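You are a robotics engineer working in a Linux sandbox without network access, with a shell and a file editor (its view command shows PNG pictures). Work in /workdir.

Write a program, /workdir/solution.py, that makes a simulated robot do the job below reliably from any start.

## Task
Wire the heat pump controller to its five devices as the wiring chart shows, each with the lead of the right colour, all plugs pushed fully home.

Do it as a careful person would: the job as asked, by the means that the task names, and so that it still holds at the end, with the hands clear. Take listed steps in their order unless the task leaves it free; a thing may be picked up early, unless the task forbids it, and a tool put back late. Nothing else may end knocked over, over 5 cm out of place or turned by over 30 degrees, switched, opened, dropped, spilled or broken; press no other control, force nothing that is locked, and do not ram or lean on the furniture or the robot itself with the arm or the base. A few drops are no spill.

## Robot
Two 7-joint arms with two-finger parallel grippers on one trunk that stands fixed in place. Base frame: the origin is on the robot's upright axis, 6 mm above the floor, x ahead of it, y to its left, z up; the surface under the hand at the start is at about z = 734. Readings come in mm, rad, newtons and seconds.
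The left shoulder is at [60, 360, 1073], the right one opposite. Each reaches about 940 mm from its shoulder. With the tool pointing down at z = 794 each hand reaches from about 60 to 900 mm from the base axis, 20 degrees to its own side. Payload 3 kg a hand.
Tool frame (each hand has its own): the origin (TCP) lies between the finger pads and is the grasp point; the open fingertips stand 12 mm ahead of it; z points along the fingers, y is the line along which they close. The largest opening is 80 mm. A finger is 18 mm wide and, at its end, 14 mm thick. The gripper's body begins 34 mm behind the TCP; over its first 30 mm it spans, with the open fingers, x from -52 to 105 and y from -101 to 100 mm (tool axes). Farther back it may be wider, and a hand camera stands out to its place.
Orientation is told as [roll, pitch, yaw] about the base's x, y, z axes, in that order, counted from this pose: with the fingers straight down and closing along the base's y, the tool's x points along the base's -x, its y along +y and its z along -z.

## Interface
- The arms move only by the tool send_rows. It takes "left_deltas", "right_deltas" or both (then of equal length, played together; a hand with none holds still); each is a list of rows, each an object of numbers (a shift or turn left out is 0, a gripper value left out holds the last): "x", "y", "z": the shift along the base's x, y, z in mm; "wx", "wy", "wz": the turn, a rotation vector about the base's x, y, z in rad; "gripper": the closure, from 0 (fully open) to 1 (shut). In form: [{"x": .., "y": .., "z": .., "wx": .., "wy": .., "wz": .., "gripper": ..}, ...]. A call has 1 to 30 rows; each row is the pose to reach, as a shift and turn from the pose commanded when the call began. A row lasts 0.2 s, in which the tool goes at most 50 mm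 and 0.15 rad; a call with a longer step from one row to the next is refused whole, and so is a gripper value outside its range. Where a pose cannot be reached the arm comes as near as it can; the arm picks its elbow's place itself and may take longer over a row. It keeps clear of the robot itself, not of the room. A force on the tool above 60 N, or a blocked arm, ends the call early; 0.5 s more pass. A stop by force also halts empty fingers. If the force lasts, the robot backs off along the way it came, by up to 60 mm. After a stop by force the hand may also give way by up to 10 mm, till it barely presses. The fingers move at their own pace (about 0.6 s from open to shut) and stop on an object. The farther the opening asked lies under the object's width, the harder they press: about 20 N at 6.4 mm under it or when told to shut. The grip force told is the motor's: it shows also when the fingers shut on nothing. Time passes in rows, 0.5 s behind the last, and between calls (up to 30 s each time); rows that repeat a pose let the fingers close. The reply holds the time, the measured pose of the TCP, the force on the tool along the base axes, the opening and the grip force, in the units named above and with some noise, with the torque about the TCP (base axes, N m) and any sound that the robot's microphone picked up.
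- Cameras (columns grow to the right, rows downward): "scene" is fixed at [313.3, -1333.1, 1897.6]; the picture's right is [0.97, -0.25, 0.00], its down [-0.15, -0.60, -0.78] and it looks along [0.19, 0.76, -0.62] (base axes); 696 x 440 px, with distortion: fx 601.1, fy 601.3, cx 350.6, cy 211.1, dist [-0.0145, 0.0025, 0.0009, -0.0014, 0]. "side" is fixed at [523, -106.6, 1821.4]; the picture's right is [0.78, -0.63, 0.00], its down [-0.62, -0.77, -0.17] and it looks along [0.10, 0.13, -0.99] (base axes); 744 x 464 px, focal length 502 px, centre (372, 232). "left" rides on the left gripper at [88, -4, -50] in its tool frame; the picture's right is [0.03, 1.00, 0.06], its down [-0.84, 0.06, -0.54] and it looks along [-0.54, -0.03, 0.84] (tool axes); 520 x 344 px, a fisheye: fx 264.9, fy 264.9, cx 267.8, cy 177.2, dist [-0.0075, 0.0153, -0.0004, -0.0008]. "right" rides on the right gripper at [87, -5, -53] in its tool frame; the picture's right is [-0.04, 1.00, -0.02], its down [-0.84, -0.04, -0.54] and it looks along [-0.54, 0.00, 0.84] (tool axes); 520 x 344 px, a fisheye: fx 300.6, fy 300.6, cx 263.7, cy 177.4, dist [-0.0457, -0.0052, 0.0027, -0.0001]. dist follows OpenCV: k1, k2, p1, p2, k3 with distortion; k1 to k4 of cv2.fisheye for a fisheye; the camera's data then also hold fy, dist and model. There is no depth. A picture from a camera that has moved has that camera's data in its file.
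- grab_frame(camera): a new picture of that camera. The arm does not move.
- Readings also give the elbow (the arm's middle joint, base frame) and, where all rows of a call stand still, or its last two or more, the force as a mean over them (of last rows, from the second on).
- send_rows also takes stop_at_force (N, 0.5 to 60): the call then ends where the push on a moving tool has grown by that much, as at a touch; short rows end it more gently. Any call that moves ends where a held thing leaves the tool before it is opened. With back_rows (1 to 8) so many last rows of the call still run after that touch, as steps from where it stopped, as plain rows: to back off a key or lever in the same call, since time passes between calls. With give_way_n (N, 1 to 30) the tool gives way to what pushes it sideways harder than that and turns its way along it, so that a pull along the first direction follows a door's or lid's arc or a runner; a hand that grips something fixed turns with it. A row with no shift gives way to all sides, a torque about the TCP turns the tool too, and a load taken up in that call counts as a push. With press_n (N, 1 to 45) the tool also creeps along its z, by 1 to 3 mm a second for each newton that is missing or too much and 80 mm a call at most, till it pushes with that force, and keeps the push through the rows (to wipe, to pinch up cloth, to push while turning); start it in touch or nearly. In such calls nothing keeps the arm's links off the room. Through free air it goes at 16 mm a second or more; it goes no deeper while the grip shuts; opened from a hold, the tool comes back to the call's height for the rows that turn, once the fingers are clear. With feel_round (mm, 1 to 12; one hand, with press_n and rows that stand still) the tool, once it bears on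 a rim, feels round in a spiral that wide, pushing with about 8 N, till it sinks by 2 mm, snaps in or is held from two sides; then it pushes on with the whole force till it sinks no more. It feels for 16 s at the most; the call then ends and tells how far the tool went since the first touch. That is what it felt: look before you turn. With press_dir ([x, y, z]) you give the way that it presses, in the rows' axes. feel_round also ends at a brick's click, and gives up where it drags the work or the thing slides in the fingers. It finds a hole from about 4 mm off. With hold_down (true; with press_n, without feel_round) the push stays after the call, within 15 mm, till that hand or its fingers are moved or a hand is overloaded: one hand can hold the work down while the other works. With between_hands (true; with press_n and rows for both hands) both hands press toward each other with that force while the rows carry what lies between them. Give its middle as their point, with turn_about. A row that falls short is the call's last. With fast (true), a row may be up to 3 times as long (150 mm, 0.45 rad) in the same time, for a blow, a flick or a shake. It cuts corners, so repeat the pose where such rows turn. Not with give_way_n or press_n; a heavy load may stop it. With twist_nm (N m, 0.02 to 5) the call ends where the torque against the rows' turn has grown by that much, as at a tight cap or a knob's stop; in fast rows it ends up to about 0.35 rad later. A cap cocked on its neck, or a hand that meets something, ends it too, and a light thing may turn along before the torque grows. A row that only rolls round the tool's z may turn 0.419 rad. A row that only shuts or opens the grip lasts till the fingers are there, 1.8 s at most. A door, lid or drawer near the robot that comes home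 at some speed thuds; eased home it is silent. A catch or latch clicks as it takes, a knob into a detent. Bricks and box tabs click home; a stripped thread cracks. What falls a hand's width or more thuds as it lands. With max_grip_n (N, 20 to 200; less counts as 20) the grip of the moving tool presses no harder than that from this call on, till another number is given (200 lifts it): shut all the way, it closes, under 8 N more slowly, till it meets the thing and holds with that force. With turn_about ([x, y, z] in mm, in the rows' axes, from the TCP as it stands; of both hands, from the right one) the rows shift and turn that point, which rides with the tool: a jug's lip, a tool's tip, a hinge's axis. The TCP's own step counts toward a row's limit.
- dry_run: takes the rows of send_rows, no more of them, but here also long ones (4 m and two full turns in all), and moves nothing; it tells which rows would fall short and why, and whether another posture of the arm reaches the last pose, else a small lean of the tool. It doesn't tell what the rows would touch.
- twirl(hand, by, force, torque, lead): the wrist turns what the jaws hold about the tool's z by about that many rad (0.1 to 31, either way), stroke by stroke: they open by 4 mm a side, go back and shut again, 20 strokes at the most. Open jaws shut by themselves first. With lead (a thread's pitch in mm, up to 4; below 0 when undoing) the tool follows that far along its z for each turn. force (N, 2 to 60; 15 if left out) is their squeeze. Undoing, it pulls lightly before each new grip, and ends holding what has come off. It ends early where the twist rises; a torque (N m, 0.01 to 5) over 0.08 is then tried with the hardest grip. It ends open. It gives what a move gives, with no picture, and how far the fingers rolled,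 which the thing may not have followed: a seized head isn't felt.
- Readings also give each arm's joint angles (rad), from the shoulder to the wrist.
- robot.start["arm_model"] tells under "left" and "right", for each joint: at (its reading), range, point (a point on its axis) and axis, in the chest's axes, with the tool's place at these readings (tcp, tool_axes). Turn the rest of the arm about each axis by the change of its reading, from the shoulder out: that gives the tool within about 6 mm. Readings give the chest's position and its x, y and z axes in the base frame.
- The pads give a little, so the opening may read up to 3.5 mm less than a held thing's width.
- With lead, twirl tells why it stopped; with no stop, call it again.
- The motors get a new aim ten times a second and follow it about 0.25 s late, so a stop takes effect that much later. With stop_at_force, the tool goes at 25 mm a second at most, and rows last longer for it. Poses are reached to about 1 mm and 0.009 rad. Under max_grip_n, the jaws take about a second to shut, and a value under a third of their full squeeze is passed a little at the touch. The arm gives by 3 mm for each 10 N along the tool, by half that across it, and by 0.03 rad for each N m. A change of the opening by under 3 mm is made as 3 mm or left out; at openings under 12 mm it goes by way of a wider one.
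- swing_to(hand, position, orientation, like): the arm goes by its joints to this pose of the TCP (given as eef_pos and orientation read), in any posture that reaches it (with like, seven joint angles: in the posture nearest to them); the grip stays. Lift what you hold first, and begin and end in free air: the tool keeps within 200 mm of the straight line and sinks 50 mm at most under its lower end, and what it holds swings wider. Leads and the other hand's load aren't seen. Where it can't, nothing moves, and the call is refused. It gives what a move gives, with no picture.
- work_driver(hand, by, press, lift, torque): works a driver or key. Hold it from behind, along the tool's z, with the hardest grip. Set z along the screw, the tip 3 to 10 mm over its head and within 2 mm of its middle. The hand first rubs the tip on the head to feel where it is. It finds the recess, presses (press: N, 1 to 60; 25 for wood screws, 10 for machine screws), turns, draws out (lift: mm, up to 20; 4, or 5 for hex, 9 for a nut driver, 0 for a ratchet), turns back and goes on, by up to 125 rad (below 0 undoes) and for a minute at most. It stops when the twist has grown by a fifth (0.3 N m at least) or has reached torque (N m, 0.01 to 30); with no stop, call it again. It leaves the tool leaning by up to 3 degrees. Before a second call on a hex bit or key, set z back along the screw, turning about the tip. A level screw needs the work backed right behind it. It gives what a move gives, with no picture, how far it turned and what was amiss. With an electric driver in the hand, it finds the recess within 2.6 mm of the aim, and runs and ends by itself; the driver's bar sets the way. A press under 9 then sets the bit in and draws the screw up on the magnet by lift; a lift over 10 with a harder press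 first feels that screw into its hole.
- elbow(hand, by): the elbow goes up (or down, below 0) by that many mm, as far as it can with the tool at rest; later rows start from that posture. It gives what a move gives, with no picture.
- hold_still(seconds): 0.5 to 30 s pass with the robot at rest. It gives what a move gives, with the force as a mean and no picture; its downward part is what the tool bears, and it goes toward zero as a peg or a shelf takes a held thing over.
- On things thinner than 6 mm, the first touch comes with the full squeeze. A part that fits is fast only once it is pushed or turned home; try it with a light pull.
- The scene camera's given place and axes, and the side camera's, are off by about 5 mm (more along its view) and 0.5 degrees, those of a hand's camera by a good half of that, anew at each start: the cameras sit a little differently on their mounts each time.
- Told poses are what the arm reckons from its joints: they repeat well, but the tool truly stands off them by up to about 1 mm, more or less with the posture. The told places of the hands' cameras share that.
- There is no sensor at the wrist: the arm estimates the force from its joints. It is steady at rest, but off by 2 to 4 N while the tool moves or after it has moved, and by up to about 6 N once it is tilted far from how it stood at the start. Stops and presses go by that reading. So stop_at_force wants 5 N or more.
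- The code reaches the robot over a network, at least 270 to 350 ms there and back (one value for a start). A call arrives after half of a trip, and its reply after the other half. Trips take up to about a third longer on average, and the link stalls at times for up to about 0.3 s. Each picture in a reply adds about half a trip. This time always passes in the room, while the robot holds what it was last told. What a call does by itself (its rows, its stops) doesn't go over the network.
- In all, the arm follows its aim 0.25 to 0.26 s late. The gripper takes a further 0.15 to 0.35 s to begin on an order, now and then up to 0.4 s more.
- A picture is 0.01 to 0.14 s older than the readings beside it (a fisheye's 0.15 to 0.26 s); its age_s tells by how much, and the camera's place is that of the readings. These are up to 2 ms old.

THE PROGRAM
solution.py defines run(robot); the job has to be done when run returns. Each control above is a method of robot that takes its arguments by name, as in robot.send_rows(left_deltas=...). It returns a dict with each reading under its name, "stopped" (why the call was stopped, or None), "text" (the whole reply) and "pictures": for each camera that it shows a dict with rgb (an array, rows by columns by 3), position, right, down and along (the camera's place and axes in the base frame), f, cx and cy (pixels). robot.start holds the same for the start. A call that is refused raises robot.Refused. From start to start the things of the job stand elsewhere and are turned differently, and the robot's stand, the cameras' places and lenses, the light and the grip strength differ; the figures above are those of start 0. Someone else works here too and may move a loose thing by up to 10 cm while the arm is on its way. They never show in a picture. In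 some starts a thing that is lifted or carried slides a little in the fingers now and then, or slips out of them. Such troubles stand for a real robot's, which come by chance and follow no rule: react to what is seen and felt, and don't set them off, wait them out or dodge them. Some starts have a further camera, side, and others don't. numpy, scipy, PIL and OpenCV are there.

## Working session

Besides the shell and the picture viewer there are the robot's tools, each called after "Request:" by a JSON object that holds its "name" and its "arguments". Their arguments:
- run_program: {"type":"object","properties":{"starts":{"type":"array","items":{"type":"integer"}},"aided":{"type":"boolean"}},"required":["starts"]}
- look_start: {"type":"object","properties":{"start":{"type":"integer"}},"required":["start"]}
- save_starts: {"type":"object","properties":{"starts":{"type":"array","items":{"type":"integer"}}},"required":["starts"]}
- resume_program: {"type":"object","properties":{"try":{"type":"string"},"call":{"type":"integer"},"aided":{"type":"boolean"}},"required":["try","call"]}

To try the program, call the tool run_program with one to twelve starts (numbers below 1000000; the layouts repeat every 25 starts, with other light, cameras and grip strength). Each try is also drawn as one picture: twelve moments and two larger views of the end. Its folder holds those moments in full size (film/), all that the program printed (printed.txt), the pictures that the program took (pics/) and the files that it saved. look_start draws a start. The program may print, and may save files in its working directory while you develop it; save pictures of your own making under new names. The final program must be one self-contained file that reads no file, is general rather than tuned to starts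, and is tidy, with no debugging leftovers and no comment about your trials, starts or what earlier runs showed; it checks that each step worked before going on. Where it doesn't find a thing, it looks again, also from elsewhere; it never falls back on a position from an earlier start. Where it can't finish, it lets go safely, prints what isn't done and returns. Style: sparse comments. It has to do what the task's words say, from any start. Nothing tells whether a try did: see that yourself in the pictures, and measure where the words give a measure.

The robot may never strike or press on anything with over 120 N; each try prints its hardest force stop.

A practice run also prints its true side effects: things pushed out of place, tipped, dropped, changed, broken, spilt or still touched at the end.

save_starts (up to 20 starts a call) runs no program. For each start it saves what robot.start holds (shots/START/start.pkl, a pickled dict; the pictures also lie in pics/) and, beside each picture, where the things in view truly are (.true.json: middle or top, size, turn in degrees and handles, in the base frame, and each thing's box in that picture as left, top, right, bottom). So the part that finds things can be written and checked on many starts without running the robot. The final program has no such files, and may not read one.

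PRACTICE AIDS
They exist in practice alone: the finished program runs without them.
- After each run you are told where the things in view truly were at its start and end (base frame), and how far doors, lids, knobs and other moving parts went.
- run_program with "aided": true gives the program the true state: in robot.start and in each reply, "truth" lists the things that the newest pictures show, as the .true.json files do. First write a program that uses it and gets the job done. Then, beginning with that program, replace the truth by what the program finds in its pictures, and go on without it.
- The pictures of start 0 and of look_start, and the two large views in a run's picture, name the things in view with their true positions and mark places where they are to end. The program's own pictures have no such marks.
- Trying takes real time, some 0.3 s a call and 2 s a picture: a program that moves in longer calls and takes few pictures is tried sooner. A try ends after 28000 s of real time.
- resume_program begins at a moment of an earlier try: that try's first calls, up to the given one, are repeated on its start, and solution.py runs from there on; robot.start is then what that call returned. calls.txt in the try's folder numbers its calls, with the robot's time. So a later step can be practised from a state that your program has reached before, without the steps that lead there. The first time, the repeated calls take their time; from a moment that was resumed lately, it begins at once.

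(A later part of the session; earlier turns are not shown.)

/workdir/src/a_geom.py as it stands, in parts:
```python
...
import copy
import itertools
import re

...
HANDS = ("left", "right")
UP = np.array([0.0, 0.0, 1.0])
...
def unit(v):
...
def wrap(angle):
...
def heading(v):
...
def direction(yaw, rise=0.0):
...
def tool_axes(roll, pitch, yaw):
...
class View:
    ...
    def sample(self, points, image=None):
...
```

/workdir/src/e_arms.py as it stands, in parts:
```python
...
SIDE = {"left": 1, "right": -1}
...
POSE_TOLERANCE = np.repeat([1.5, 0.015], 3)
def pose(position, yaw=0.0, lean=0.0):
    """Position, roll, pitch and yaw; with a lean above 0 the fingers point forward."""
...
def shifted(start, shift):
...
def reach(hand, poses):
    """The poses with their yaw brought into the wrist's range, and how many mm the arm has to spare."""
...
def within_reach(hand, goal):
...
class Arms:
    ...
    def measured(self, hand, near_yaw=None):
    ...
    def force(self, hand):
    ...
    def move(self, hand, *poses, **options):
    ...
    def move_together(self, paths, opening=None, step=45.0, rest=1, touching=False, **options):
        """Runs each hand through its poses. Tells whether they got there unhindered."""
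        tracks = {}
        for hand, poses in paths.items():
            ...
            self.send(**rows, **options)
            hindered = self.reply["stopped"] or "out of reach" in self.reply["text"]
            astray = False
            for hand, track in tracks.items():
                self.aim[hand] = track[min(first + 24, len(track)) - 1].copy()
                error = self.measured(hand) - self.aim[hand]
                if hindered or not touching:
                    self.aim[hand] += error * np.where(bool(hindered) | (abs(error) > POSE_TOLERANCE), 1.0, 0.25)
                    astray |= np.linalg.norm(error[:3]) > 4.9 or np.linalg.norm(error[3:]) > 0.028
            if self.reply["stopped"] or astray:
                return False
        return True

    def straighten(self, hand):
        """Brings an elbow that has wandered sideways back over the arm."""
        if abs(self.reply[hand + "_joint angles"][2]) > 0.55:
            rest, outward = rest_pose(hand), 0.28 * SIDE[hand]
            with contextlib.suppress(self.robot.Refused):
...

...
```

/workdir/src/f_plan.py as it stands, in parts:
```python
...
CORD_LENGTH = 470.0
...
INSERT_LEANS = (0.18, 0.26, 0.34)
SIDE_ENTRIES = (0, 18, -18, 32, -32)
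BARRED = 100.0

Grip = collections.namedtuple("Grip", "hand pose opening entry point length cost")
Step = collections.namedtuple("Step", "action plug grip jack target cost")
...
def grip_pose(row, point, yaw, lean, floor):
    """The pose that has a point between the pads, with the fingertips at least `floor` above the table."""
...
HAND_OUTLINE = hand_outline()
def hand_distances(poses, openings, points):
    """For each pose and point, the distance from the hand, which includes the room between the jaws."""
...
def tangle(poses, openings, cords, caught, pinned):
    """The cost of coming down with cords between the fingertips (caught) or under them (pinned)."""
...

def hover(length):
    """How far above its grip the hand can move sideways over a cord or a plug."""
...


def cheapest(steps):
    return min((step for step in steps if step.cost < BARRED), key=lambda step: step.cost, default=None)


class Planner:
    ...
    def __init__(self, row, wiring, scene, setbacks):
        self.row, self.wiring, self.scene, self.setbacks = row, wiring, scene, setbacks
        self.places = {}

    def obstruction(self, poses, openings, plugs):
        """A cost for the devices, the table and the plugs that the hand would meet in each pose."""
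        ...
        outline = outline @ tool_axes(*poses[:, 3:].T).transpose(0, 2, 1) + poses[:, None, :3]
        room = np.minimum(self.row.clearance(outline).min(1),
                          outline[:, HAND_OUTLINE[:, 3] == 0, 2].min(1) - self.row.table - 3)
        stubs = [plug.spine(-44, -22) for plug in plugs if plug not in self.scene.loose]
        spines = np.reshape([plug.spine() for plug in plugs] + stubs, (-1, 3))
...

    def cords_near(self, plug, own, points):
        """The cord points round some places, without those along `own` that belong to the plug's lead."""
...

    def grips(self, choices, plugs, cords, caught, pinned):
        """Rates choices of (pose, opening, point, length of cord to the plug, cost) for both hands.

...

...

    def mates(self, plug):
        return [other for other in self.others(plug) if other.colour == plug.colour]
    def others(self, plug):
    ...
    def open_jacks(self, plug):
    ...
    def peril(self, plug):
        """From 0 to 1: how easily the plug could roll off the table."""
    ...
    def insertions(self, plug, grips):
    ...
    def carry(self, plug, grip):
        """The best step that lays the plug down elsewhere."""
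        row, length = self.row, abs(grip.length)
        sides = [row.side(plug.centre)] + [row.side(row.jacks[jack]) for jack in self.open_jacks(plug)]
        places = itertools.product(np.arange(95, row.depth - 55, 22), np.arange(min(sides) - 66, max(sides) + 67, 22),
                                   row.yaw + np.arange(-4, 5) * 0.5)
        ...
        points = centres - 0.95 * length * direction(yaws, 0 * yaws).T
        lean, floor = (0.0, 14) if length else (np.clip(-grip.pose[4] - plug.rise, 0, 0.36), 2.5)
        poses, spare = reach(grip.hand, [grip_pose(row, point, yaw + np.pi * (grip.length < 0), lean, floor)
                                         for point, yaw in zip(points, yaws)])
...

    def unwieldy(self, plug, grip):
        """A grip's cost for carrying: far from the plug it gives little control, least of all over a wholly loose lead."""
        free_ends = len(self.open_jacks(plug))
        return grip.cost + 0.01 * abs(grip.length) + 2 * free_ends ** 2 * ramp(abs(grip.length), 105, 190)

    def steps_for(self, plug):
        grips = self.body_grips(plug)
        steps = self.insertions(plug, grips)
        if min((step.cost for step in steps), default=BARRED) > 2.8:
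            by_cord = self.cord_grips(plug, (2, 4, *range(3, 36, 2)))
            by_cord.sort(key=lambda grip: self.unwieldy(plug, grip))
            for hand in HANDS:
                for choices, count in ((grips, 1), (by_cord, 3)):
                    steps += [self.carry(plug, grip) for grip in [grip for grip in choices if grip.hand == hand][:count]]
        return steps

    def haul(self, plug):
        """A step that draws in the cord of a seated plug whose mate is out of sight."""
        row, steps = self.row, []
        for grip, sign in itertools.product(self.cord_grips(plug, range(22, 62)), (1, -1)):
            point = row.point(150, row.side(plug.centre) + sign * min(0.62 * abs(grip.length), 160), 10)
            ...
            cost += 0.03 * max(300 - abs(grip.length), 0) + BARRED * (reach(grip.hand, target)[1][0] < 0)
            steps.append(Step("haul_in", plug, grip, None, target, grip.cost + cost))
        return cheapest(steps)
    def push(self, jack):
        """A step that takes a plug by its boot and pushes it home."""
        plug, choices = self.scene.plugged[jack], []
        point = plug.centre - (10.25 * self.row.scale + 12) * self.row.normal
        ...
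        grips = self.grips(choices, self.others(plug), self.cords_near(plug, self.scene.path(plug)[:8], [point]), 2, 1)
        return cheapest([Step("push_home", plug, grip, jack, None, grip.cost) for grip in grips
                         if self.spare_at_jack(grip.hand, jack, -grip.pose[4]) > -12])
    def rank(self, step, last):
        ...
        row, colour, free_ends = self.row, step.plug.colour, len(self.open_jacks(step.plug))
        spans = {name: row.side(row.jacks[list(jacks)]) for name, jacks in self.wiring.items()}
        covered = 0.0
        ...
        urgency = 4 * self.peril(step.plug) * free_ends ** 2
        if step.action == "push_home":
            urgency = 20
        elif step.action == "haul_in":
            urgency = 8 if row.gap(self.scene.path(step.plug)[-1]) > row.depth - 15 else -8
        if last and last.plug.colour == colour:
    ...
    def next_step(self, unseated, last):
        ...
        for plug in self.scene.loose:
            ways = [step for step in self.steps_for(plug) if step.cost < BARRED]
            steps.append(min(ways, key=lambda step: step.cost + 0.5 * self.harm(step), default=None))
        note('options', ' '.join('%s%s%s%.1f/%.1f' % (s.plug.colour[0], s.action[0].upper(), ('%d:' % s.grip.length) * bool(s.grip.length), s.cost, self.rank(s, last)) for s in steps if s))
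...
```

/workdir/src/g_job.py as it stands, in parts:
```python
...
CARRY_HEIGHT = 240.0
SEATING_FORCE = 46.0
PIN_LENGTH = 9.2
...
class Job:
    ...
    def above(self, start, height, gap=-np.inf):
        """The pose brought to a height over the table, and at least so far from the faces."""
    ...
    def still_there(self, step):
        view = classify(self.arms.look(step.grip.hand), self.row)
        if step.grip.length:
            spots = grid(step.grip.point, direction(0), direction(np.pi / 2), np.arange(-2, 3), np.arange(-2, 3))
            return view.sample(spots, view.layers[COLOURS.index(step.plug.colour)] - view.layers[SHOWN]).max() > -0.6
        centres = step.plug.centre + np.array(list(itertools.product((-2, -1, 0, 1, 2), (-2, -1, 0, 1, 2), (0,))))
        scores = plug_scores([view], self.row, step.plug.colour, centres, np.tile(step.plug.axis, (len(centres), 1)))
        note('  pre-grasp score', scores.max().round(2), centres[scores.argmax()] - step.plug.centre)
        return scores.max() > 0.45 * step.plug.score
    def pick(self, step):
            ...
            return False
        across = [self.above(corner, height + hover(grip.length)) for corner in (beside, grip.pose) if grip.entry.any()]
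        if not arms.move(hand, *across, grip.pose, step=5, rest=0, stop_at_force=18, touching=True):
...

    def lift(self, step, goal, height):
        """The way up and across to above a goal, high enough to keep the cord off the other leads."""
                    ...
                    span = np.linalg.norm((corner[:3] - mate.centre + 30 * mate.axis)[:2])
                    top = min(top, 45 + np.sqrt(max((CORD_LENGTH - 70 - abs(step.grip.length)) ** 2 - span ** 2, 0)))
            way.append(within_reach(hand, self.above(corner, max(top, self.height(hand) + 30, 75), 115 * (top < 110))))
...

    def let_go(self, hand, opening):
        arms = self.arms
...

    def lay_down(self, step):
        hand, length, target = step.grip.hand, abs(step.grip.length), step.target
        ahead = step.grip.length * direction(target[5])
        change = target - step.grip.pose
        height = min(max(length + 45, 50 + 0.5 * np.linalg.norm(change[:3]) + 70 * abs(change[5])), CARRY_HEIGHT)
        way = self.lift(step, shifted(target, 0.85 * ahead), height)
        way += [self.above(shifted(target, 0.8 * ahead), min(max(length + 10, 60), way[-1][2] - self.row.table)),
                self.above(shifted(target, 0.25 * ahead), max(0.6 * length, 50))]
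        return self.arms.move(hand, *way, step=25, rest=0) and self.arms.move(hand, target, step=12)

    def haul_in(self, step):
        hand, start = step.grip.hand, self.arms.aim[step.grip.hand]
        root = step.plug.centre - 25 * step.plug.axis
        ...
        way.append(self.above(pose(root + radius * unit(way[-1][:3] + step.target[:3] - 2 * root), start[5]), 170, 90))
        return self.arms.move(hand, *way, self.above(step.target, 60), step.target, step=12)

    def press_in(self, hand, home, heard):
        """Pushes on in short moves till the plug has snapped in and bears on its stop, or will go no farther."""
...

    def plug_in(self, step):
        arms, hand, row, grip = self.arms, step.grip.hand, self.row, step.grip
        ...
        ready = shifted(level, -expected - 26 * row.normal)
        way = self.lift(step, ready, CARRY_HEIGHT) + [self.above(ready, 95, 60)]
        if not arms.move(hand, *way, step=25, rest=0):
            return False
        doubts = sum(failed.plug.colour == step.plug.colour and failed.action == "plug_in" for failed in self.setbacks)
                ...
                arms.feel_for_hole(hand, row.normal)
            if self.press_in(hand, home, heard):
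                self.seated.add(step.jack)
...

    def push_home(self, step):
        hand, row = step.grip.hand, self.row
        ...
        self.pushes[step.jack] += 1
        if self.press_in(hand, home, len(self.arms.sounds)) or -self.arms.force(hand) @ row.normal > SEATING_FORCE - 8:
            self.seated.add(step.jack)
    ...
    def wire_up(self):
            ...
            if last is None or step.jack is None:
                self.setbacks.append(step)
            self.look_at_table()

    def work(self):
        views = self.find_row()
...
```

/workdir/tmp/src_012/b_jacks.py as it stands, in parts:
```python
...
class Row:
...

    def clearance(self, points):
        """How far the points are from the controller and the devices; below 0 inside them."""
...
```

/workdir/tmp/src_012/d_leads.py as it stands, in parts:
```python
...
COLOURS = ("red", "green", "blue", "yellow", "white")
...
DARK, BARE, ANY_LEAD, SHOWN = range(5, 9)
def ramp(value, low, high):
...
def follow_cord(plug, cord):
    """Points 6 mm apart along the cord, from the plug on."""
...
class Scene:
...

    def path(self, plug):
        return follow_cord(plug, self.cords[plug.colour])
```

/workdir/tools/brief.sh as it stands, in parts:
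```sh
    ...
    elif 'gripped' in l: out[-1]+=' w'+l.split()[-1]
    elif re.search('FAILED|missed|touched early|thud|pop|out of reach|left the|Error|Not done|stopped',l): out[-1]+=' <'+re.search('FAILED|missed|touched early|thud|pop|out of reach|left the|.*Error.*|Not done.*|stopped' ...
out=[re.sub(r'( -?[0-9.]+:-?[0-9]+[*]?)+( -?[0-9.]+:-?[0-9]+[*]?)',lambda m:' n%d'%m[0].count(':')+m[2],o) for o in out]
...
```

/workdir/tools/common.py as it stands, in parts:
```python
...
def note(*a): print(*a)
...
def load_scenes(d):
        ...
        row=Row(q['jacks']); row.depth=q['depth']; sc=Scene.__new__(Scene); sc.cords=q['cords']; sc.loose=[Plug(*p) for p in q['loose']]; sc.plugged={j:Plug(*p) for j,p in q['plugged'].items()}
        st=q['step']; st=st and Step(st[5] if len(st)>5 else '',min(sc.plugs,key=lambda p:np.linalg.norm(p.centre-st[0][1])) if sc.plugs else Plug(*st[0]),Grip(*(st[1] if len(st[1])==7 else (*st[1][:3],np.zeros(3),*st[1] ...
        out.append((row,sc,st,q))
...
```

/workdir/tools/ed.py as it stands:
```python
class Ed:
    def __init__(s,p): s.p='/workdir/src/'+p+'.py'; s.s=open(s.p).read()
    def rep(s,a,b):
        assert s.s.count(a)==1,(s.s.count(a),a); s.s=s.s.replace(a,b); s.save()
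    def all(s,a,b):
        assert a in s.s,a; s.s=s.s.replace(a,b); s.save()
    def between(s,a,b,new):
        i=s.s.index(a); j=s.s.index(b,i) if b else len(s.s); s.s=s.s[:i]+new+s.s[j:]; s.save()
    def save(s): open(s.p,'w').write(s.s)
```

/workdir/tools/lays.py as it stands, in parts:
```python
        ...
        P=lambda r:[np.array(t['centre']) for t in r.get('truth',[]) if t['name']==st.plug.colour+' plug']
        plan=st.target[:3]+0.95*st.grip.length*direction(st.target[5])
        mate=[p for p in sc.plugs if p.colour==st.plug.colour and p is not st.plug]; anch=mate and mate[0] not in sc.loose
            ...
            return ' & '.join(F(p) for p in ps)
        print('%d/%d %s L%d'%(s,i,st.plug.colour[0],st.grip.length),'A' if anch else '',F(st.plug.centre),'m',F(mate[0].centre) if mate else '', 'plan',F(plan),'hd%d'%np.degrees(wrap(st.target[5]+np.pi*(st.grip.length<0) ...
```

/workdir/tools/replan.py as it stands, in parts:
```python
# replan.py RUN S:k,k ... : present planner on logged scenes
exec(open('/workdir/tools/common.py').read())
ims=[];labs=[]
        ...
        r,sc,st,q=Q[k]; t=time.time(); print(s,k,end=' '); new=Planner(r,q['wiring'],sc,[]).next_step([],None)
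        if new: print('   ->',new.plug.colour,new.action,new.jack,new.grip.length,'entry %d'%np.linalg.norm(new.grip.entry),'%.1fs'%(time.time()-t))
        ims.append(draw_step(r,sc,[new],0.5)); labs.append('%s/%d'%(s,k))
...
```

View /workdir/tmp/a.png

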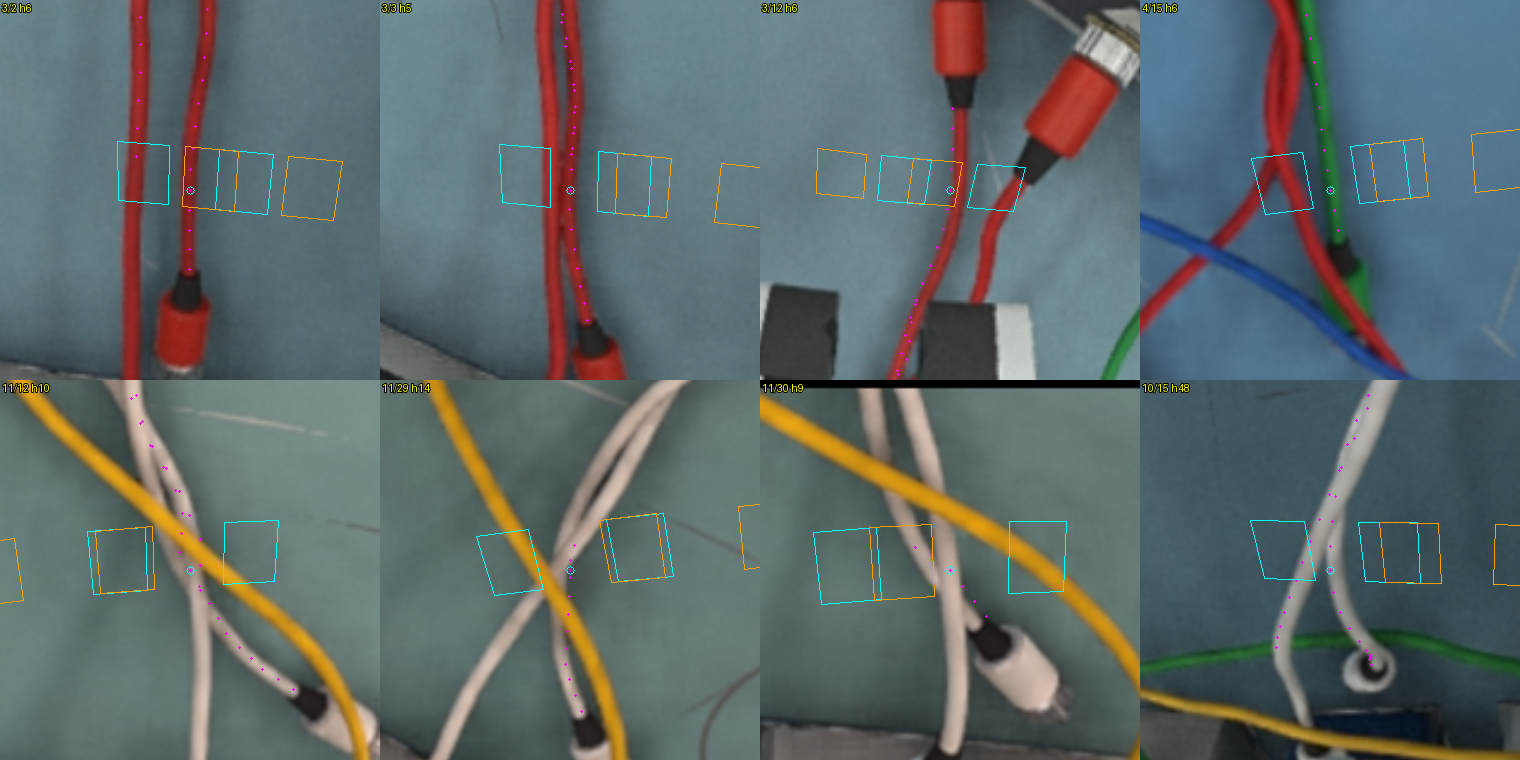

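```bash
cd /workdir
python3 tools/depths.py 13 3:0,1 11:5 8:5 9:0 10:0,3 4:11; for a in "3 0 1" "11 5 6" "8 5 6" "1 12 13" "5 12 13" "6 10 11"; do set -- $a; echo "-- $a"; sed -n "/STEP $2 /,/STEP $3 /p" runs/013_start$1/out.txt | grep -E 'inhand|missed|reach|stopped' | cut -c1-150; done; python3 tools/trace.py 13 1 R yellow 342 345; python3 tools/trace.py 13 5 R blue 328 332; python3 tools/trace.py 13 6 R green 327 332; python3 tools/trace.py 13 11 R white 163 172
```

```text
== 3
0 plug t0 y-12 -9.3:19 -11.4:-1 -3.4:9 -3.4:18 -3.4:28 -3.4:38 -3.4:37 -3.4:44 -3.4:44 -3.4:44 -3.4:47 
1 plug t0 y0 -5.5:5 -3.4:8 -0.4:11* -0.4:21 -> -0.4
== 11
5 plug t8 y0 -6.0:7 -5.0:11 -4.0:20 -4.0:31 -4.0:31 -3.0:34 -3.0:43 -3.0:43 -3.0:46 -3.0:46 -3.0:49 -3.0:45 -3.0:47 -15.0:-2 -> -1.0
== 8
5 plug t2 y-1 -7.1:9 -6.1:17 -4.1:21 -4.1:29 -4.1:29 -4.1:39 -4.1:39 -4.1:42 -4.1:44 -4.1:46 -8.1:11 -8.1:20 -8.1:33 -8.1:29 -> -0.1
== 9
0 plug t2 y0 -8.3:16 -10.2:-1 -6.3:1 -6.3:12 -5.3:19 -2.3:19 -1.2:26* -1.2:37 -> -1.2
== 10
0 plug t0 y0 -9.2:12 -10.2:-1 -5.2:9 -5.2:17 -1.2:16* -1.2:24 -> -1.2
3 plug t0 y0 -9.7:18 -10.7:2 -5.6:4 -5.6:13 -4.6:22 -2.6:22* -1.6:31 -> -1.6
== 4
11 plug t-7 y0 -7.8:14 -9.8:-3 -4.8:8 -4.8:14 -0.8:12* -0.8:22 -> -0.8
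-- 3 0 1
[46 18s] inhand 0.58 [ 2.83  1.69 -1.23] -7.7 [-0.7 -0.3  0.3]
[48 18s]     missed 0.02095866935639812 [-19.1   2.1   1.8]
-- 11 5 6
[162 40s] inhand 0.73 [-4.14  0.55 -0.61] 6.0 [1.  0.  0.1]
[178 41s] inhand 0.72 [-4.42  0.65 -0.25] 4.3 [ 1.2  2.  -0.9]
-- 8 5 6
[154 42s] inhand 0.83 [ 3.16 -0.05  1.35] 2.7 [ 1.3 -2.4 -1.4]
[167 42s] inhand 0.80 [2.82 0.26 0.69] -4.8 [-0.3  0.1 -1.6]
[182 42s] inhand 0.79 [2.2  0.26 0.65] -1.3 [0.1 0.7 0.4]
[184 42s]     missed 2.1207210779979793 [-12.8   3.2   2.4]
-- 1 12 13
-- 5 12 13
-- 6 10 11
-- 1 yellow
342 tcp 140 -149 15 y88 w 12.9 F2 | 140 -143 7 y87 t0 | 15 -366 44 y0 t0 
343 tcp 65 -61 204 y0 w 12.9 F25 | 59 -61 197 y0 t0 | 15 -366 44 y0 t0 
344 tcp 127 -49 61 y0 w 12.9 F2 | 121 -48 54 y0 t0 | 15 -366 44 y0 t0 
345 tcp 126 -61 21 y0 w 12.9 F3 | 120 -61 14 y0 t0 | 15 -366 44 y0 t0 
-- 5 blue
328 tcp 145 -104 16 y-36 w 3.1 F3 | 82 -149 11 y144 t-6 | 15 -0 46 y-179 t0 
329 tcp 149 -73 53 y-29 w 3.1 F39 | 97 -111 19 y111 t-45 | 15 -0 46 y-179 t0 
330 tcp 131 -65 49 y-29 w 3.1 F21 | 79 -107 18 y111 t-41 | 15 -0 46 y-179 t0 
331 tcp 127 -69 21 y-29 w 3.1 F11 | 74 -123 13 y130 t-15 | 15 -0 46 y-179 t0 
332 tcp 124 -73 23 y-29 w 20.2 F1 | 73 -126 13 y127 t-16 | 15 -0 46 y-179 t0 
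-- 6 green
327 tcp 194 -164 30 y-13 w 12.6 F1 | 289 -132 -61 y136 t-70 | 16 47 43 y0 t1 
328 tcp 194 -164 30 y-13 w 2.1 F1 | 289 -132 -61 y136 t-70 | 16 47 43 y0 t1 
329 tcp 97 -28 237 y-13 w 2.1 F11 | 161 -23 115 y170 t-81 | 16 47 43 y1 t1 
330 tcp 125 -24 55 y-13 w 2.1 F1 | 16 47 43 y1 t1 | 256 1 6 y139 t-26 
331 tcp 125 -28 20 y-13 w 2.1 F1 | 16 47 43 y1 t1 | 263 -3 6 y155 t-10 
332 tcp 125 -28 20 y-13 w 19.9 F1 | 16 47 43 y1 t1 | 263 -3 5 y150 t-13 
-- 11 white
163 rel -30.6 -0.9 -2.5 y1 t8 tcp -36.3 -0.4 5.3 F 1.0 2.0 -1.0 T -0.4 -0.2 -0.1 
164 rel -20.6 -1.2 -3.5 y0 t8 tcp -26.1 -0.7 4.8 F -7.0 -0.0 -2.0 T -0.3 0.1 0.0 
165 rel -19.6 -1.3 -2.5 y0 t7 tcp -25.2 -0.6 5.0 F -11.0 -1.0 -2.0 T -0.2 0.3 0.1 
166 rel -18.6 -0.3 -2.5 y0 t7 tcp -24.7 -0.5 5.2 F -20.0 -4.0 4.0 T -0.1 0.3 -0.0 
167 rel -18.6 -0.3 -2.5 y0 t7 tcp -24.4 -0.4 5.3 F -31.0 -5.0 6.0 T -0.1 0.3 0.0 
168 rel -18.6 -0.3 -2.5 y0 t7 tcp -24.3 -0.3 5.3 F -31.0 -5.0 6.0 T -0.2 0.3 -0.0 
169 rel -17.6 -0.3 -2.5 y0 t6 tcp -22.8 -0.2 5.7 F -34.0 -4.0 7.0 T -0.1 0.2 -0.1 
170 rel -17.6 -0.3 -2.5 y0 t6 tcp -22.6 -0.1 5.8 F -43.0 -7.0 9.0 T -0.1 0.2 -0.2 
171 rel -17.6 -0.3 -2.5 y0 t6 tcp -22.4 -0.1 5.9 F -43.0 -7.0 9.0 T -0.2 0.3 -0.2 
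172 rel -17.6 -0.3 -2.5 y0 t6 tcp -22.4 -0.1 5.9 F -46.0 -7.0 10.0 T -0.2 0.3 -0.2 
```

```bash
cd /workdir && cp -r src tmp/src_013 && python3 - <<'E'
exec(open('/workdir/tools/ed.py').read())
e=Ed('b_jacks')
e.between("    def clearance",None,'''    def blocks(self):
        """The controller, the devices and what may stand beside them, as (side, half width, height, gap)."""
        blocks = [(0.0, 132, 92, 1), (700, 300, 250, -15), (-700, 300, 250, -15)]
        for middle in self.side(self.jacks[self.devices]):
            blocks += [(middle, 32, 78, 1), (middle, 38, 140, -28)]
        return np.array(blocks) * [1, self.scale, self.scale, 1]

    def corners(self):
        return np.array([self.point(front, middle + sign * half, top - below)
                         for middle, half, top, front in self.blocks() for sign in (1, -1) for below in (0, 25)])

    def clearance(self, points):
        """How far the points are from the blocks; below 0 inside them."""
        gap, side, height = self.gap(points), self.side(points), points[..., 2] - self.table
        return np.min([np.maximum(np.maximum(gap - front, abs(side - middle) - half), height - top)
                       for middle, half, top, front in self.blocks()], 0)
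''')

e=Ed('d_leads')
e.between("    def path(self, plug)",None,'''    @functools.lru_cache(16)
    def path(self, plug):
        return follow_cord(plug, self.cords[plug.colour])

    @functools.lru_cache(16)
    def overpasses(self, plug):
        """For each other lead, at what distances behind this plug it lies across the plug's half of the lead."""
        line = np.r_[plug.centre - np.arange(-28, 20, 6)[:, None] * plug.axis, self.path(plug)[:36]]
        lengths, places = 6.0 * np.arange(len(line)) - 28, {}
        for colour, cord in self.cords.items():
            apart = np.linalg.norm(line[:, None, :2] - cord[:, :2], axis=-1)
            higher = ((cord[:, 2] - line[:, 2:]) * (apart < 10)).sum(1) > 0
            over = higher & (apart.min(1, initial=99) < 4.5) & (colour != plug.colour)
            places[colour] = lengths[over & ~np.r_[over[1:], False] & ~np.r_[over[2:], False, False]]
        return places
''')
e=Ed('a_geom'); e.rep("import itertools\n","import functools\nimport itertools\n")

e=Ed('f_plan')
e.rep('"hand pose opening entry point length cost"','"hand pose opening entry point length facing cost"')
e.rep('SIDE_ENTRIES = (0, 18, -18, 32, -32)\n','HOLD_LEANS = (0.0, 0.3, -0.3, -0.55)\nSIDE_ENTRIES = (20, -20, 36, -36)\n')
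e.rep('''Grip = collections''','''Choice = collections.namedtuple("Choice", "pose opening point facing roomy cost")
Grip = collections''')
e.between("def hover(length)","def cheapest",'''def jaw_opening(half_width, skew):
    """The opening that leaves a lane of this width at an angle between the jaws."""
    return 2 * (9 * np.tan(abs(skew)) + half_width / np.cos(skew))


''')
e.rep("        self.places = {}\n","        self.corners, self.places = row.corners(), {}\n")
e.rep('''        room = np.minimum(self.row.clearance(outline).min(1),
                          outline[:, HAND_OUTLINE[:, 3] == 0, 2].min(1) - self.row.table - 3)
''','''        room = np.min([self.row.clearance(outline).min(1), hand_distances(poses, openings, self.corners).min(1),
                       outline[:, HAND_OUTLINE[:, 3] == 0, 2].min(1) - self.row.table - 3], 0)
''')
e.between("    def grips(self","    def mates",'''    def entries(self, plug, length, choices, plugs, cords, caught, pinned):
        """The ways into each choice of grip, as the shift to where the hand comes down and a cost.

        It may come straight down, push raised cords aside, or slide in over the pin past a plug that lies close."""
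        poses, openings = choices.pose, choices.opening
        hover = 12.0 if length else 18.0
        low = cords[:, 2] < choices.point[0, 2] + hover - 3
        there = self.obstruction(poses, openings, plugs) + tangle(poses, openings, cords, caught * low, pinned * low)
        overhead = tangle(poses, openings, cords[~low], 7, 4.5)
        yield np.zeros((len(poses), 3)), there + overhead
        for offset in SIDE_ENTRIES if overhead.any() else ():
            entry = offset * tool_axes(*poses[:, 3:].T)[:, :, 1] + hover * UP
            beside = np.c_[poses[:, :3] + entry, poses[:, 3:]]
            yield entry, (there + 0.8 + 0.02 * abs(offset) + 2 * ~choices.roomy
                          + tangle(beside, openings, cords[~low], 7, 4.5) + self.obstruction(beside, openings, plugs))
        if not length:
            entry = np.tile(42 * direction(heading(plug.axis)) + UP, (len(poses), 1))
            lane = [np.c_[poses[:, :3] + share * entry, poses[:, 3:]] for share in (0, 0.5, 1)]
            firm = [other for other in plugs if other not in self.scene.loose]
            yield entry, (1.3 + BARRED * (openings > 26) + self.obstruction(lane[-1], openings, plugs)
                          + self.obstruction(poses, openings, firm)
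                          + np.max([tangle(part, openings, cords, caught, pinned) for part in lane], 0))

    def grips(self, plug, length, choices, *surroundings):
        """The choices of grip, so far along the cord from the plug, that each hand can reach; the best first."""
        choices = Choice(*map(np.array, zip(*choices)))
        entries, costs = map(np.array, zip(*self.entries(plug, length, choices, *surroundings)))
        entries, poses = entries[costs.argmin(0), range(costs.shape[1])], choices.pose
        costs = choices.cost + costs.min(0) + self.snare(plug, length)
        for failed in self.setbacks:
            same = np.linalg.norm(choices.point - failed.grip.point, axis=1) < 15
            costs += same * np.where(abs(wrap(poses[:, 5] - failed.grip.pose[5])) < 0.2, 1.5, 0.9)
        grips = []
        for hand in HANDS:
            turned, spare = reach(hand, poses)
            spare = np.minimum(spare, reach(hand, np.c_[poses[:, :3] + entries, poses[:, 3:]])[1])
            total = costs + 0.5 * ramp(spare, 25, 0) + 0.1 * abs(turned[:, 5]) - 0.0005 * SIDE[hand] * poses[:, 1]
            grips += [Grip(hand, turned[k], choices.opening[k], entries[k], choices.point[k], length, choices.facing[k], total[k])
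                      for k in np.flatnonzero((spare > 0) & (costs < BARRED))]
        return sorted(grips, key=lambda grip: grip.cost)

    def tension(self, colour, other):
        """From 0 to 1: how taut two finished leads would be if they were hooked round each other."""
        middles = [self.row.side(self.row.jacks[list(self.wiring[name])]).mean() for name in (colour, other)]
        return ramp(np.ptp(middles) - CORD_LENGTH, -220, -110)

    def snare(self, plug, length):
        """A cost for the fastened leads that a loose plug would be hooked round if it were lifted by this grip."""
        cost = 0.0
        for colour, places in self.scene.overpasses(plug).items() if plug in self.scene.loose else ():
            beyond = places[places > length - 8] if length else places
            if len(beyond):
                ends = sum(jack in self.scene.plugged for jack in self.wiring[colour])
                passes = len(places) + sum(len(self.scene.overpasses(mate)[colour]) for mate in self.mates(plug))
                cost += 0.6 * ends ** 2 * ramp(beyond.min() - length, 70, 40)
                cost += 5 * (ends == 2) * (passes % 2) * self.tension(plug.colour, colour)
        return cost

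    def body_grips(self, plug, leans, facings=(1,), asides=(0,)):
        choices = []
        for lean, facing, skew, along, aside in itertools.product(leans, facings, np.arange(-4, 5) * 0.19, (-1, -5, 3), asides):
            yaw = heading(facing * plug.axis) + skew
            point = plug.centre + (along - 5 * abs(skew)) * plug.axis
            middle = point + aside * direction(yaw + np.pi / 2)
            cost = 2 * abs(lean) + 3 * skew ** 2 + 0.1 * abs(along + 1) + 0.12 * abs(aside) + 2 * abs(plug.rise)
            choices.append(Choice(grip_pose(self.row, middle, yaw, np.clip(lean + facing * plug.rise, -0.6, 0.5), 1.3),
                                  jaw_opening(12.2, skew), point, facing, True, cost))
        cords = self.cords_near(plug, self.scene.path(plug)[:6], [plug.centre])
        over = ramp(cords[:, 2] - plug.centre[2], -3, 3)
        return self.grips(plug, 0.0, choices, self.others(plug), cords, 1 + 6 * over, 1.4 + 3 * over)

    def cord_grips(self, plug, places):
        """For each hand, the best grip at each of these places of the cord's path."""
        path, grips = self.scene.path(plug), []
        for k in (k for k in places if k < len(path) - 2):
            along, choices = unit(path[k - 2] - path[k + 2]), []
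            doubled = any(np.linalg.norm(self.scene.path(mate)[:64 - k] - path[k], axis=1).min() < 10
                          for mate in self.mates(plug))
            for lean, facing, skew, roomy in itertools.product(HOLD_LEANS, (1, -1), np.arange(-3, 4) * 0.33, (False, True)):
                if not roomy or abs(skew) < 0.5:
                    cost = abs(lean) + 1.6 * skew ** 2 + 2.5 * along[2] ** 2 + 3 * doubled - 0.1 * roomy
                    choices.append(Choice(grip_pose(self.row, path[k], heading(facing * along) + skew, lean, -0.3),
                                          jaw_opening(12.5 if roomy else 6.5, skew), path[k], facing, roomy, cost))
            cords = self.cords_near(plug, path[max(k - 6, 0):k + 7], path[k:k + 1])
            flat = 1 if k > 3 else ramp(path[k, 2] - self.row.table, 6, 4)
            found = self.grips(plug, 20.0 + 6 * k, choices, self.scene.plugs, cords, 5, 1.5 + 3 * flat)
            for hand in HANDS:
                grips += [grip for grip in found if grip.hand == hand][:1]
        return grips

''')
e.rep("row, length = self.row, abs(grip.length)","row, length = self.row, grip.length")
e.rep('''np.arange(min(sides) - 66, max(sides) + 67, 22),''','''np.arange(max(min(sides) - 66, -400), min(max(sides) + 67, 400), 22),''')
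e.rep("(np.clip(-grip.pose[4] - plug.rise, 0, 0.36), 2.5)","(np.clip(-grip.pose[4] - grip.facing * plug.rise, -0.55, 0.36), 2.5)")
e.rep("np.pi * (grip.length < 0)","np.pi * (grip.facing < 0)")
e.between("    def unwieldy","    def haul",'''    def unwieldy(self, plug, grip):
        """A grip's cost for carrying: far from the plug it gives little control, least of all over a wholly loose lead."""
        tried = sum(earlier.plug.colour == plug.colour and abs(earlier.grip.length - grip.length) < 20
                    for earlier in self.setbacks)
        free_ends = len(self.open_jacks(plug))
        return grip.cost + 0.01 * grip.length + 2 * free_ends ** 2 * ramp(grip.length, 105, 190) + 0.3 * tried ** 1.5

    def steps_for(self, plug):
        steps = self.insertions(plug, self.body_grips(plug, INSERT_LEANS, asides=(0, -2.5, 2.5)))
        if min((step.cost for step in steps), default=BARRED) > 2.8:
            by_body = self.body_grips(plug, HOLD_LEANS, facings=(1, -1))
            by_cord = sorted(self.cord_grips(plug, (2, 4, *range(3, 36, 2))), key=lambda grip: self.unwieldy(plug, grip))
            for hand, (grips, count) in itertools.product(HANDS, ((by_body, 2), (by_cord, 3))):
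                steps += [self.carry(plug, grip) for grip in [grip for grip in grips if grip.hand == hand][:count]]
        if min((step.cost for step in steps), default=BARRED) > 8:
            steps += [self.haul(mate) for mate in self.mates(plug) if mate not in self.scene.loose]
        return [step for step in steps if step and step.cost < BARRED]

''')
e.rep('"""A step that draws in the cord of a seated plug whose mate is out of sight."""','"""A step that draws in the cord of a seated plug whose mate cannot be seen or gripped."""')
e.rep("self.cord_grips(plug, range(22, 62))","self.cord_grips(plug, range(22, 62, 2))")
e.all("abs(grip.length)","grip.length")
e.rep('Step("haul_in", plug, grip, None, target, grip.cost + cost)','Step("haul_in", plug, grip, None, target, 7 + grip.cost + cost)')
e.between("        plug, choices = self.scene.plugged[jack], []","        return cheapest([Step(\"push_home\"",'''        plug = self.scene.plugged[jack]
        point = plug.centre - (10.25 * self.row.scale + 12) * self.row.normal
        choices = [Choice(grip_pose(self.row, point, self.row.yaw, lean, 0), 20.0, point, 1, True, lean) for lean in INSERT_LEANS]
        cords = self.cords_near(plug, self.scene.path(plug)[:8], [point])
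        grips = self.grips(plug, 20.0, choices, self.others(plug), cords, 2, 1)
''')
e.between("        spans = {name","        if step.action == \"push_home\"",'''        span, covered = row.side(row.jacks[list(self.wiring[colour])]), 0.0
        for other in self.scene.loose:
            if other.colour != colour and span.min() - 40 < row.side(other.centre) < span.max() + 40:
                hooked = 5 * self.tension(colour, other.colour) * ramp(row.gap(other.centre), 230, 150)
                covered += 0.3 + ramp(row.gap(other.centre), 190, 70) + hooked / max(free_ends, 1) ** 3
        urgency = 4 * self.peril(step.plug) * free_ends ** 2
''')
e.rep("urgency = 8 if row.gap(self.scene.path(step.plug)[-1]) > row.depth - 15 else -8","urgency = 12 if row.gap(self.scene.path(step.plug)[-1]) > row.depth - 15 and not self.mates(step.plug) else 0")
e.rep('''            ways = [step for step in self.steps_for(plug) if step.cost < BARRED]
            steps.append(min(ways, key''','''            steps.append(min(self.steps_for(plug), key''')

e=Ed('e_arms')
e.between("            astray = False\n","    def straighten",'''            astray = False
            for hand, track in tracks.items():
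                self.aim[hand] = track[min(first + 24, len(track)) - 1].copy()
                error = self.measured(hand) - self.aim[hand]
                close = np.linalg.norm(error[:3]) < 4.5 and np.linalg.norm(error[3:]) < 0.028
                astray |= hindered and not close
                if hindered:
                    self.aim[hand] += error
                elif close and not touching:
                    self.aim[hand] += error * np.where(abs(error) > POSE_TOLERANCE, 1.0, 0.25)
            if self.reply["stopped"] or astray:
                return False
        return True

''')
e.rep('hindered = self.reply["stopped"] or "out of reach" in self.reply["text"]','hindered = bool(self.reply["stopped"]) or "out of reach" in self.reply["text"]')

e=Ed('g_job')
e.rep("SEATING_FORCE = 46.0","SEATING_FORCE = 50.0\nCORD_PULL = 25.0")
e.between("        if step.grip.length:\n            spots","        centres = step.plug.centre +",'''        if step.grip.length:
            path = self.scene.path(step.plug)
            stretch = path[np.linalg.norm(path - step.grip.point, axis=1) < 25]
            layer = view.layers[COLOURS.index(step.plug.colour)] + 1 - view.layers[SHOWN]
            return view.sample(stretch[None], cv2.dilate(layer, np.ones((5, 5)))).mean() > 0.45
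''')
e.rep("across = [self.above(corner, height + hover(grip.length)) for corner in (beside, grip.pose) if grip.entry.any()]",
      "across = [beside, beside] + 2 * [shifted(grip.pose, grip.entry[2] * UP)] if grip.entry.any() else []")
e.between("    def lift(self","    def let_go",'''    def way_across(self, step, goal, height):
        """The way up and across to above a goal, as near to the height as the lead's length allows."""
        lowest, way = max(step.grip.pose[2] - self.row.table + 30, 75), []
        for corner in (self.arms.aim[step.grip.hand], goal):
            corner, top = self.above(corner, 0, 70 if height > 150 else 115), height
            for mate in self.scene.plugged.values():
                if mate.colour == step.plug.colour:
                    span = np.linalg.norm((corner[:3] - mate.centre + 30 * mate.axis)[:2])
                    top = min(top, 45 + np.sqrt(max((CORD_LENGTH - 70 - step.grip.length) ** 2 - span ** 2, 0)))
            way.append(within_reach(step.grip.hand, self.above(corner, max(top, lowest), 115 * (top < 110))))
        return [self.above(self.arms.aim[step.grip.hand], max(lowest, self.height(step.grip.hand)))] + way

    def carry(self, step, goal, height):
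        """Carries high, to keep the cord off the other leads; slowly where it may be held back, and low if it is."""
        hand, plug = step.grip.hand, step.plug
        if np.linalg.norm(self.row.jacks - plug.centre - 20 * plug.axis, axis=1).min() < 10:
            self.arms.move(hand, shifted(self.arms.aim[hand], -15 * self.row.normal), step=5)
        crossed = any(len(places) for end in self.scene.plugs if end.colour == plug.colour
                      for places in self.scene.overpasses(end).values())
        care = {"stop_at_force": CORD_PULL} if crossed or step.grip.cost > 1.5 else {}
        return any(self.arms.move(hand, *self.way_across(step, goal, top), step=22, rest=0, **care) for top in (height, 80))

''')
e.between("    def lay_down","    def haul_in",'''    def lay_down(self, step):
        hand, length, target = step.grip.hand, step.grip.length, step.target
        ahead = step.grip.facing * length * direction(target[5])
        change = target - step.grip.pose
        height = min(max(length + 45, 50 + 0.5 * np.linalg.norm(change[:3]) + 70 * abs(change[5])), CARRY_HEIGHT)
        if not self.carry(step, shifted(target, 0.85 * ahead), height):
            return False
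        way = [self.above(shifted(target, 0.8 * ahead), min(max(length + 10, 60), self.height(hand))),
               self.above(shifted(target, 0.25 * ahead), min(max(0.6 * length, 50), self.height(hand))), target]
        return self.arms.move(hand, *way, step=14)

''')
e.all("abs(step.grip.length)","step.grip.length")
e.rep("step.target, step=12)","step.target, step=12, stop_at_force=CORD_PULL)")
e.between("    def press_in","    def plug_in",'''    def press_in(self, hand, home, heard, most):
        """Pushes on in short moves till the plug has snapped in and bears on its stop, or will go no farther."""
        arms, normal = self.arms, self.row.normal
        for _ in range(10):
            push, depth = -arms.force(hand) @ normal, (arms.measured(hand) - home)[:3] @ normal
            snapped = "snap" in arms.sounds[heard:]
            note('    at %.1f force %.1f' % (depth, push), arms.sounds[heard:])
            if push > (SEATING_FORCE if snapped else most) or depth > 6:
                break
            arms.move(hand, shifted(arms.aim[hand], min((SEATING_FORCE + 5 - push) / 6.5, 3) * normal), step=2, touching=True)
            if snapped:
                break
        note('    at %.1f force %.1f' % ((arms.measured(hand) - home)[:3] @ normal, -arms.force(hand) @ normal), arms.sounds[heard:])
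        return "snap" in arms.sounds[heard:]

    def regrip(self, hand, home):
        """Lets a plug that binds half way in straighten itself, and takes it again."""
        arms = self.arms
        depth = (arms.measured(hand) - home)[:3] @ self.row.normal
        arms.move(hand, shifted(home, (depth + 0.5) * self.row.normal), step=3, touching=True)
        for opening in (22, 0):
            arms.move(hand, opening=opening, rest=2, touching=True)

''')
e.rep('''        way = self.lift(step, ready, CARRY_HEIGHT) + [self.above(ready, 95, 60)]
        if not arms.move(hand, *way, step=25, rest=0):
''','''        if not self.carry(step, ready, CARRY_HEIGHT) or not arms.move(hand, self.above(ready, 95, 60), step=20, rest=0):
''')
e.between("            if self.press_in(hand, home, heard):","    def push_home",'''            latched = self.press_in(hand, home, heard, 36)
            depth = (arms.measured(hand) - home)[:3] @ row.normal
            if not latched and 3.5 - PIN_LENGTH < depth < 6:
                note('    regrip')
                self.regrip(hand, home)
                latched = self.press_in(hand, home, heard, SEATING_FORCE)
            if latched:
                self.seated.add(step.jack)
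                self.pushes[step.jack] = 0
                return True
            if (arms.measured(hand) - home)[:3] @ row.normal > 6:
                if -arms.force(hand) @ row.normal > 10:
                    return True
                break
        arms.move(hand, ready, step=10)
        return False

''')
e.rep("if self.press_in(hand, home, len(self.arms.sounds)) or -self.arms.force(hand) @ row.normal > SEATING_FORCE - 8:",
      "latched = self.press_in(hand, home, len(self.arms.sounds), SEATING_FORCE)\n        if latched or -self.arms.force(hand) @ row.normal > SEATING_FORCE - 8:")
e.rep('''                self.setbacks.append(step)
''','''                self.setbacks.append(step)
            else:
                self.setbacks = [earlier for earlier in self.setbacks if earlier.plug.colour != step.plug.colour]
''')
s=open('/workdir/tools/common.py').read()
s=s.replace("Grip(*(st[1] if len(st[1])==7 else (*st[1][:3],np.zeros(3),*st[1][3:])))","old_grip(st[1])")
s+='''def old_grip(g):
    if len(g)==6: g=(*g[:3],np.zeros(3),*g[3:])
    if len(g)==7: g=(*g[:5],abs(g[5]),-1 if g[5]<0 else 1,g[6])
    return Grip(*g)
'''
open('/workdir/tools/common.py','w').write(s)
E
sed -i "s/0.95\*st.grip.length/0.95*st.grip.facing*st.grip.length/; s/(st.grip.length<0)/(st.grip.facing<0)/" tools/lays.py
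sed -i "s/FAILED|missed|/FAILED|regrip|missed|/g" tools/brief.sh
python3 tools/replan.py 13 7:4,14 10:3,7,8,10,16 11:12,13,35 1:11 3:2
```

```text
7 4 options rL86:2.2/2.6 gP0.6/7.9 bL2.6/3.8 bL7.7/7.3 yP0.4/9.1 wP2.2/2.7
   -> red lay_down None 86.0 entry 0 1.9s
7 14 options wL4.8/3.4
   -> white lay_down None 0.0 entry 26 0.2s
10 3 options rL110:3.2/3.5 rL98:3.6/3.7 gP1.4/5.6 bP0.5/4.6 bP1.5/5.8 yP2.6/10.9 wP2.5/9.6
   -> red lay_down None 110.0 entry 0 0.9s
10 7 options gL38:1.9/4.8 bL74:2.4/2.0 bL110:3.2/2.6 wL110:3.7/9.0
   -> blue lay_down None 74.0 entry 0 3.1s
10 8 options gL38:2.0/2.5 bL74:2.5/2.5 wL98:6.3/4.4
   -> green lay_down None 38.0 entry 0 2.1s
10 10 options gL38:2.0/1.7 wH356:7.0/4.9
   -> green lay_down None 38.0 entry 0 1.3s
10 16 options wL6.4/4.5
   -> white lay_down None 0.0 entry 0 0.1s
11 12 options gP6.2/6.1 gP2.1/2.8 wL74:6.3/4.4
   -> green plug_in 3 0.0 entry 42 1.3s
11 13 options gP6.2/6.1 gP2.1/2.8 wH368:6.9/4.8
   -> green plug_in 3 0.0 entry 42 1.2s
11 35 options gP1.6/1.9 gP1.6/2.3
   -> green plug_in 3 0.0 entry 42 0.1s
1 11 options yL62:2.4/1.1
   -> yellow lay_down None 62.0 entry 0 0.4s
3 2 options rL74:3.3/4.6 gP0.4/5.5 gP0.3/7.5 bP2.6/5.3 bL74:2.1/4.2 yL110:4.9/7.9 yL74:3.5/7.0 wP0.4/6.3 wP1.8/9.3
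   -> blue lay_down None 74.0 entry 0 2.2s
```

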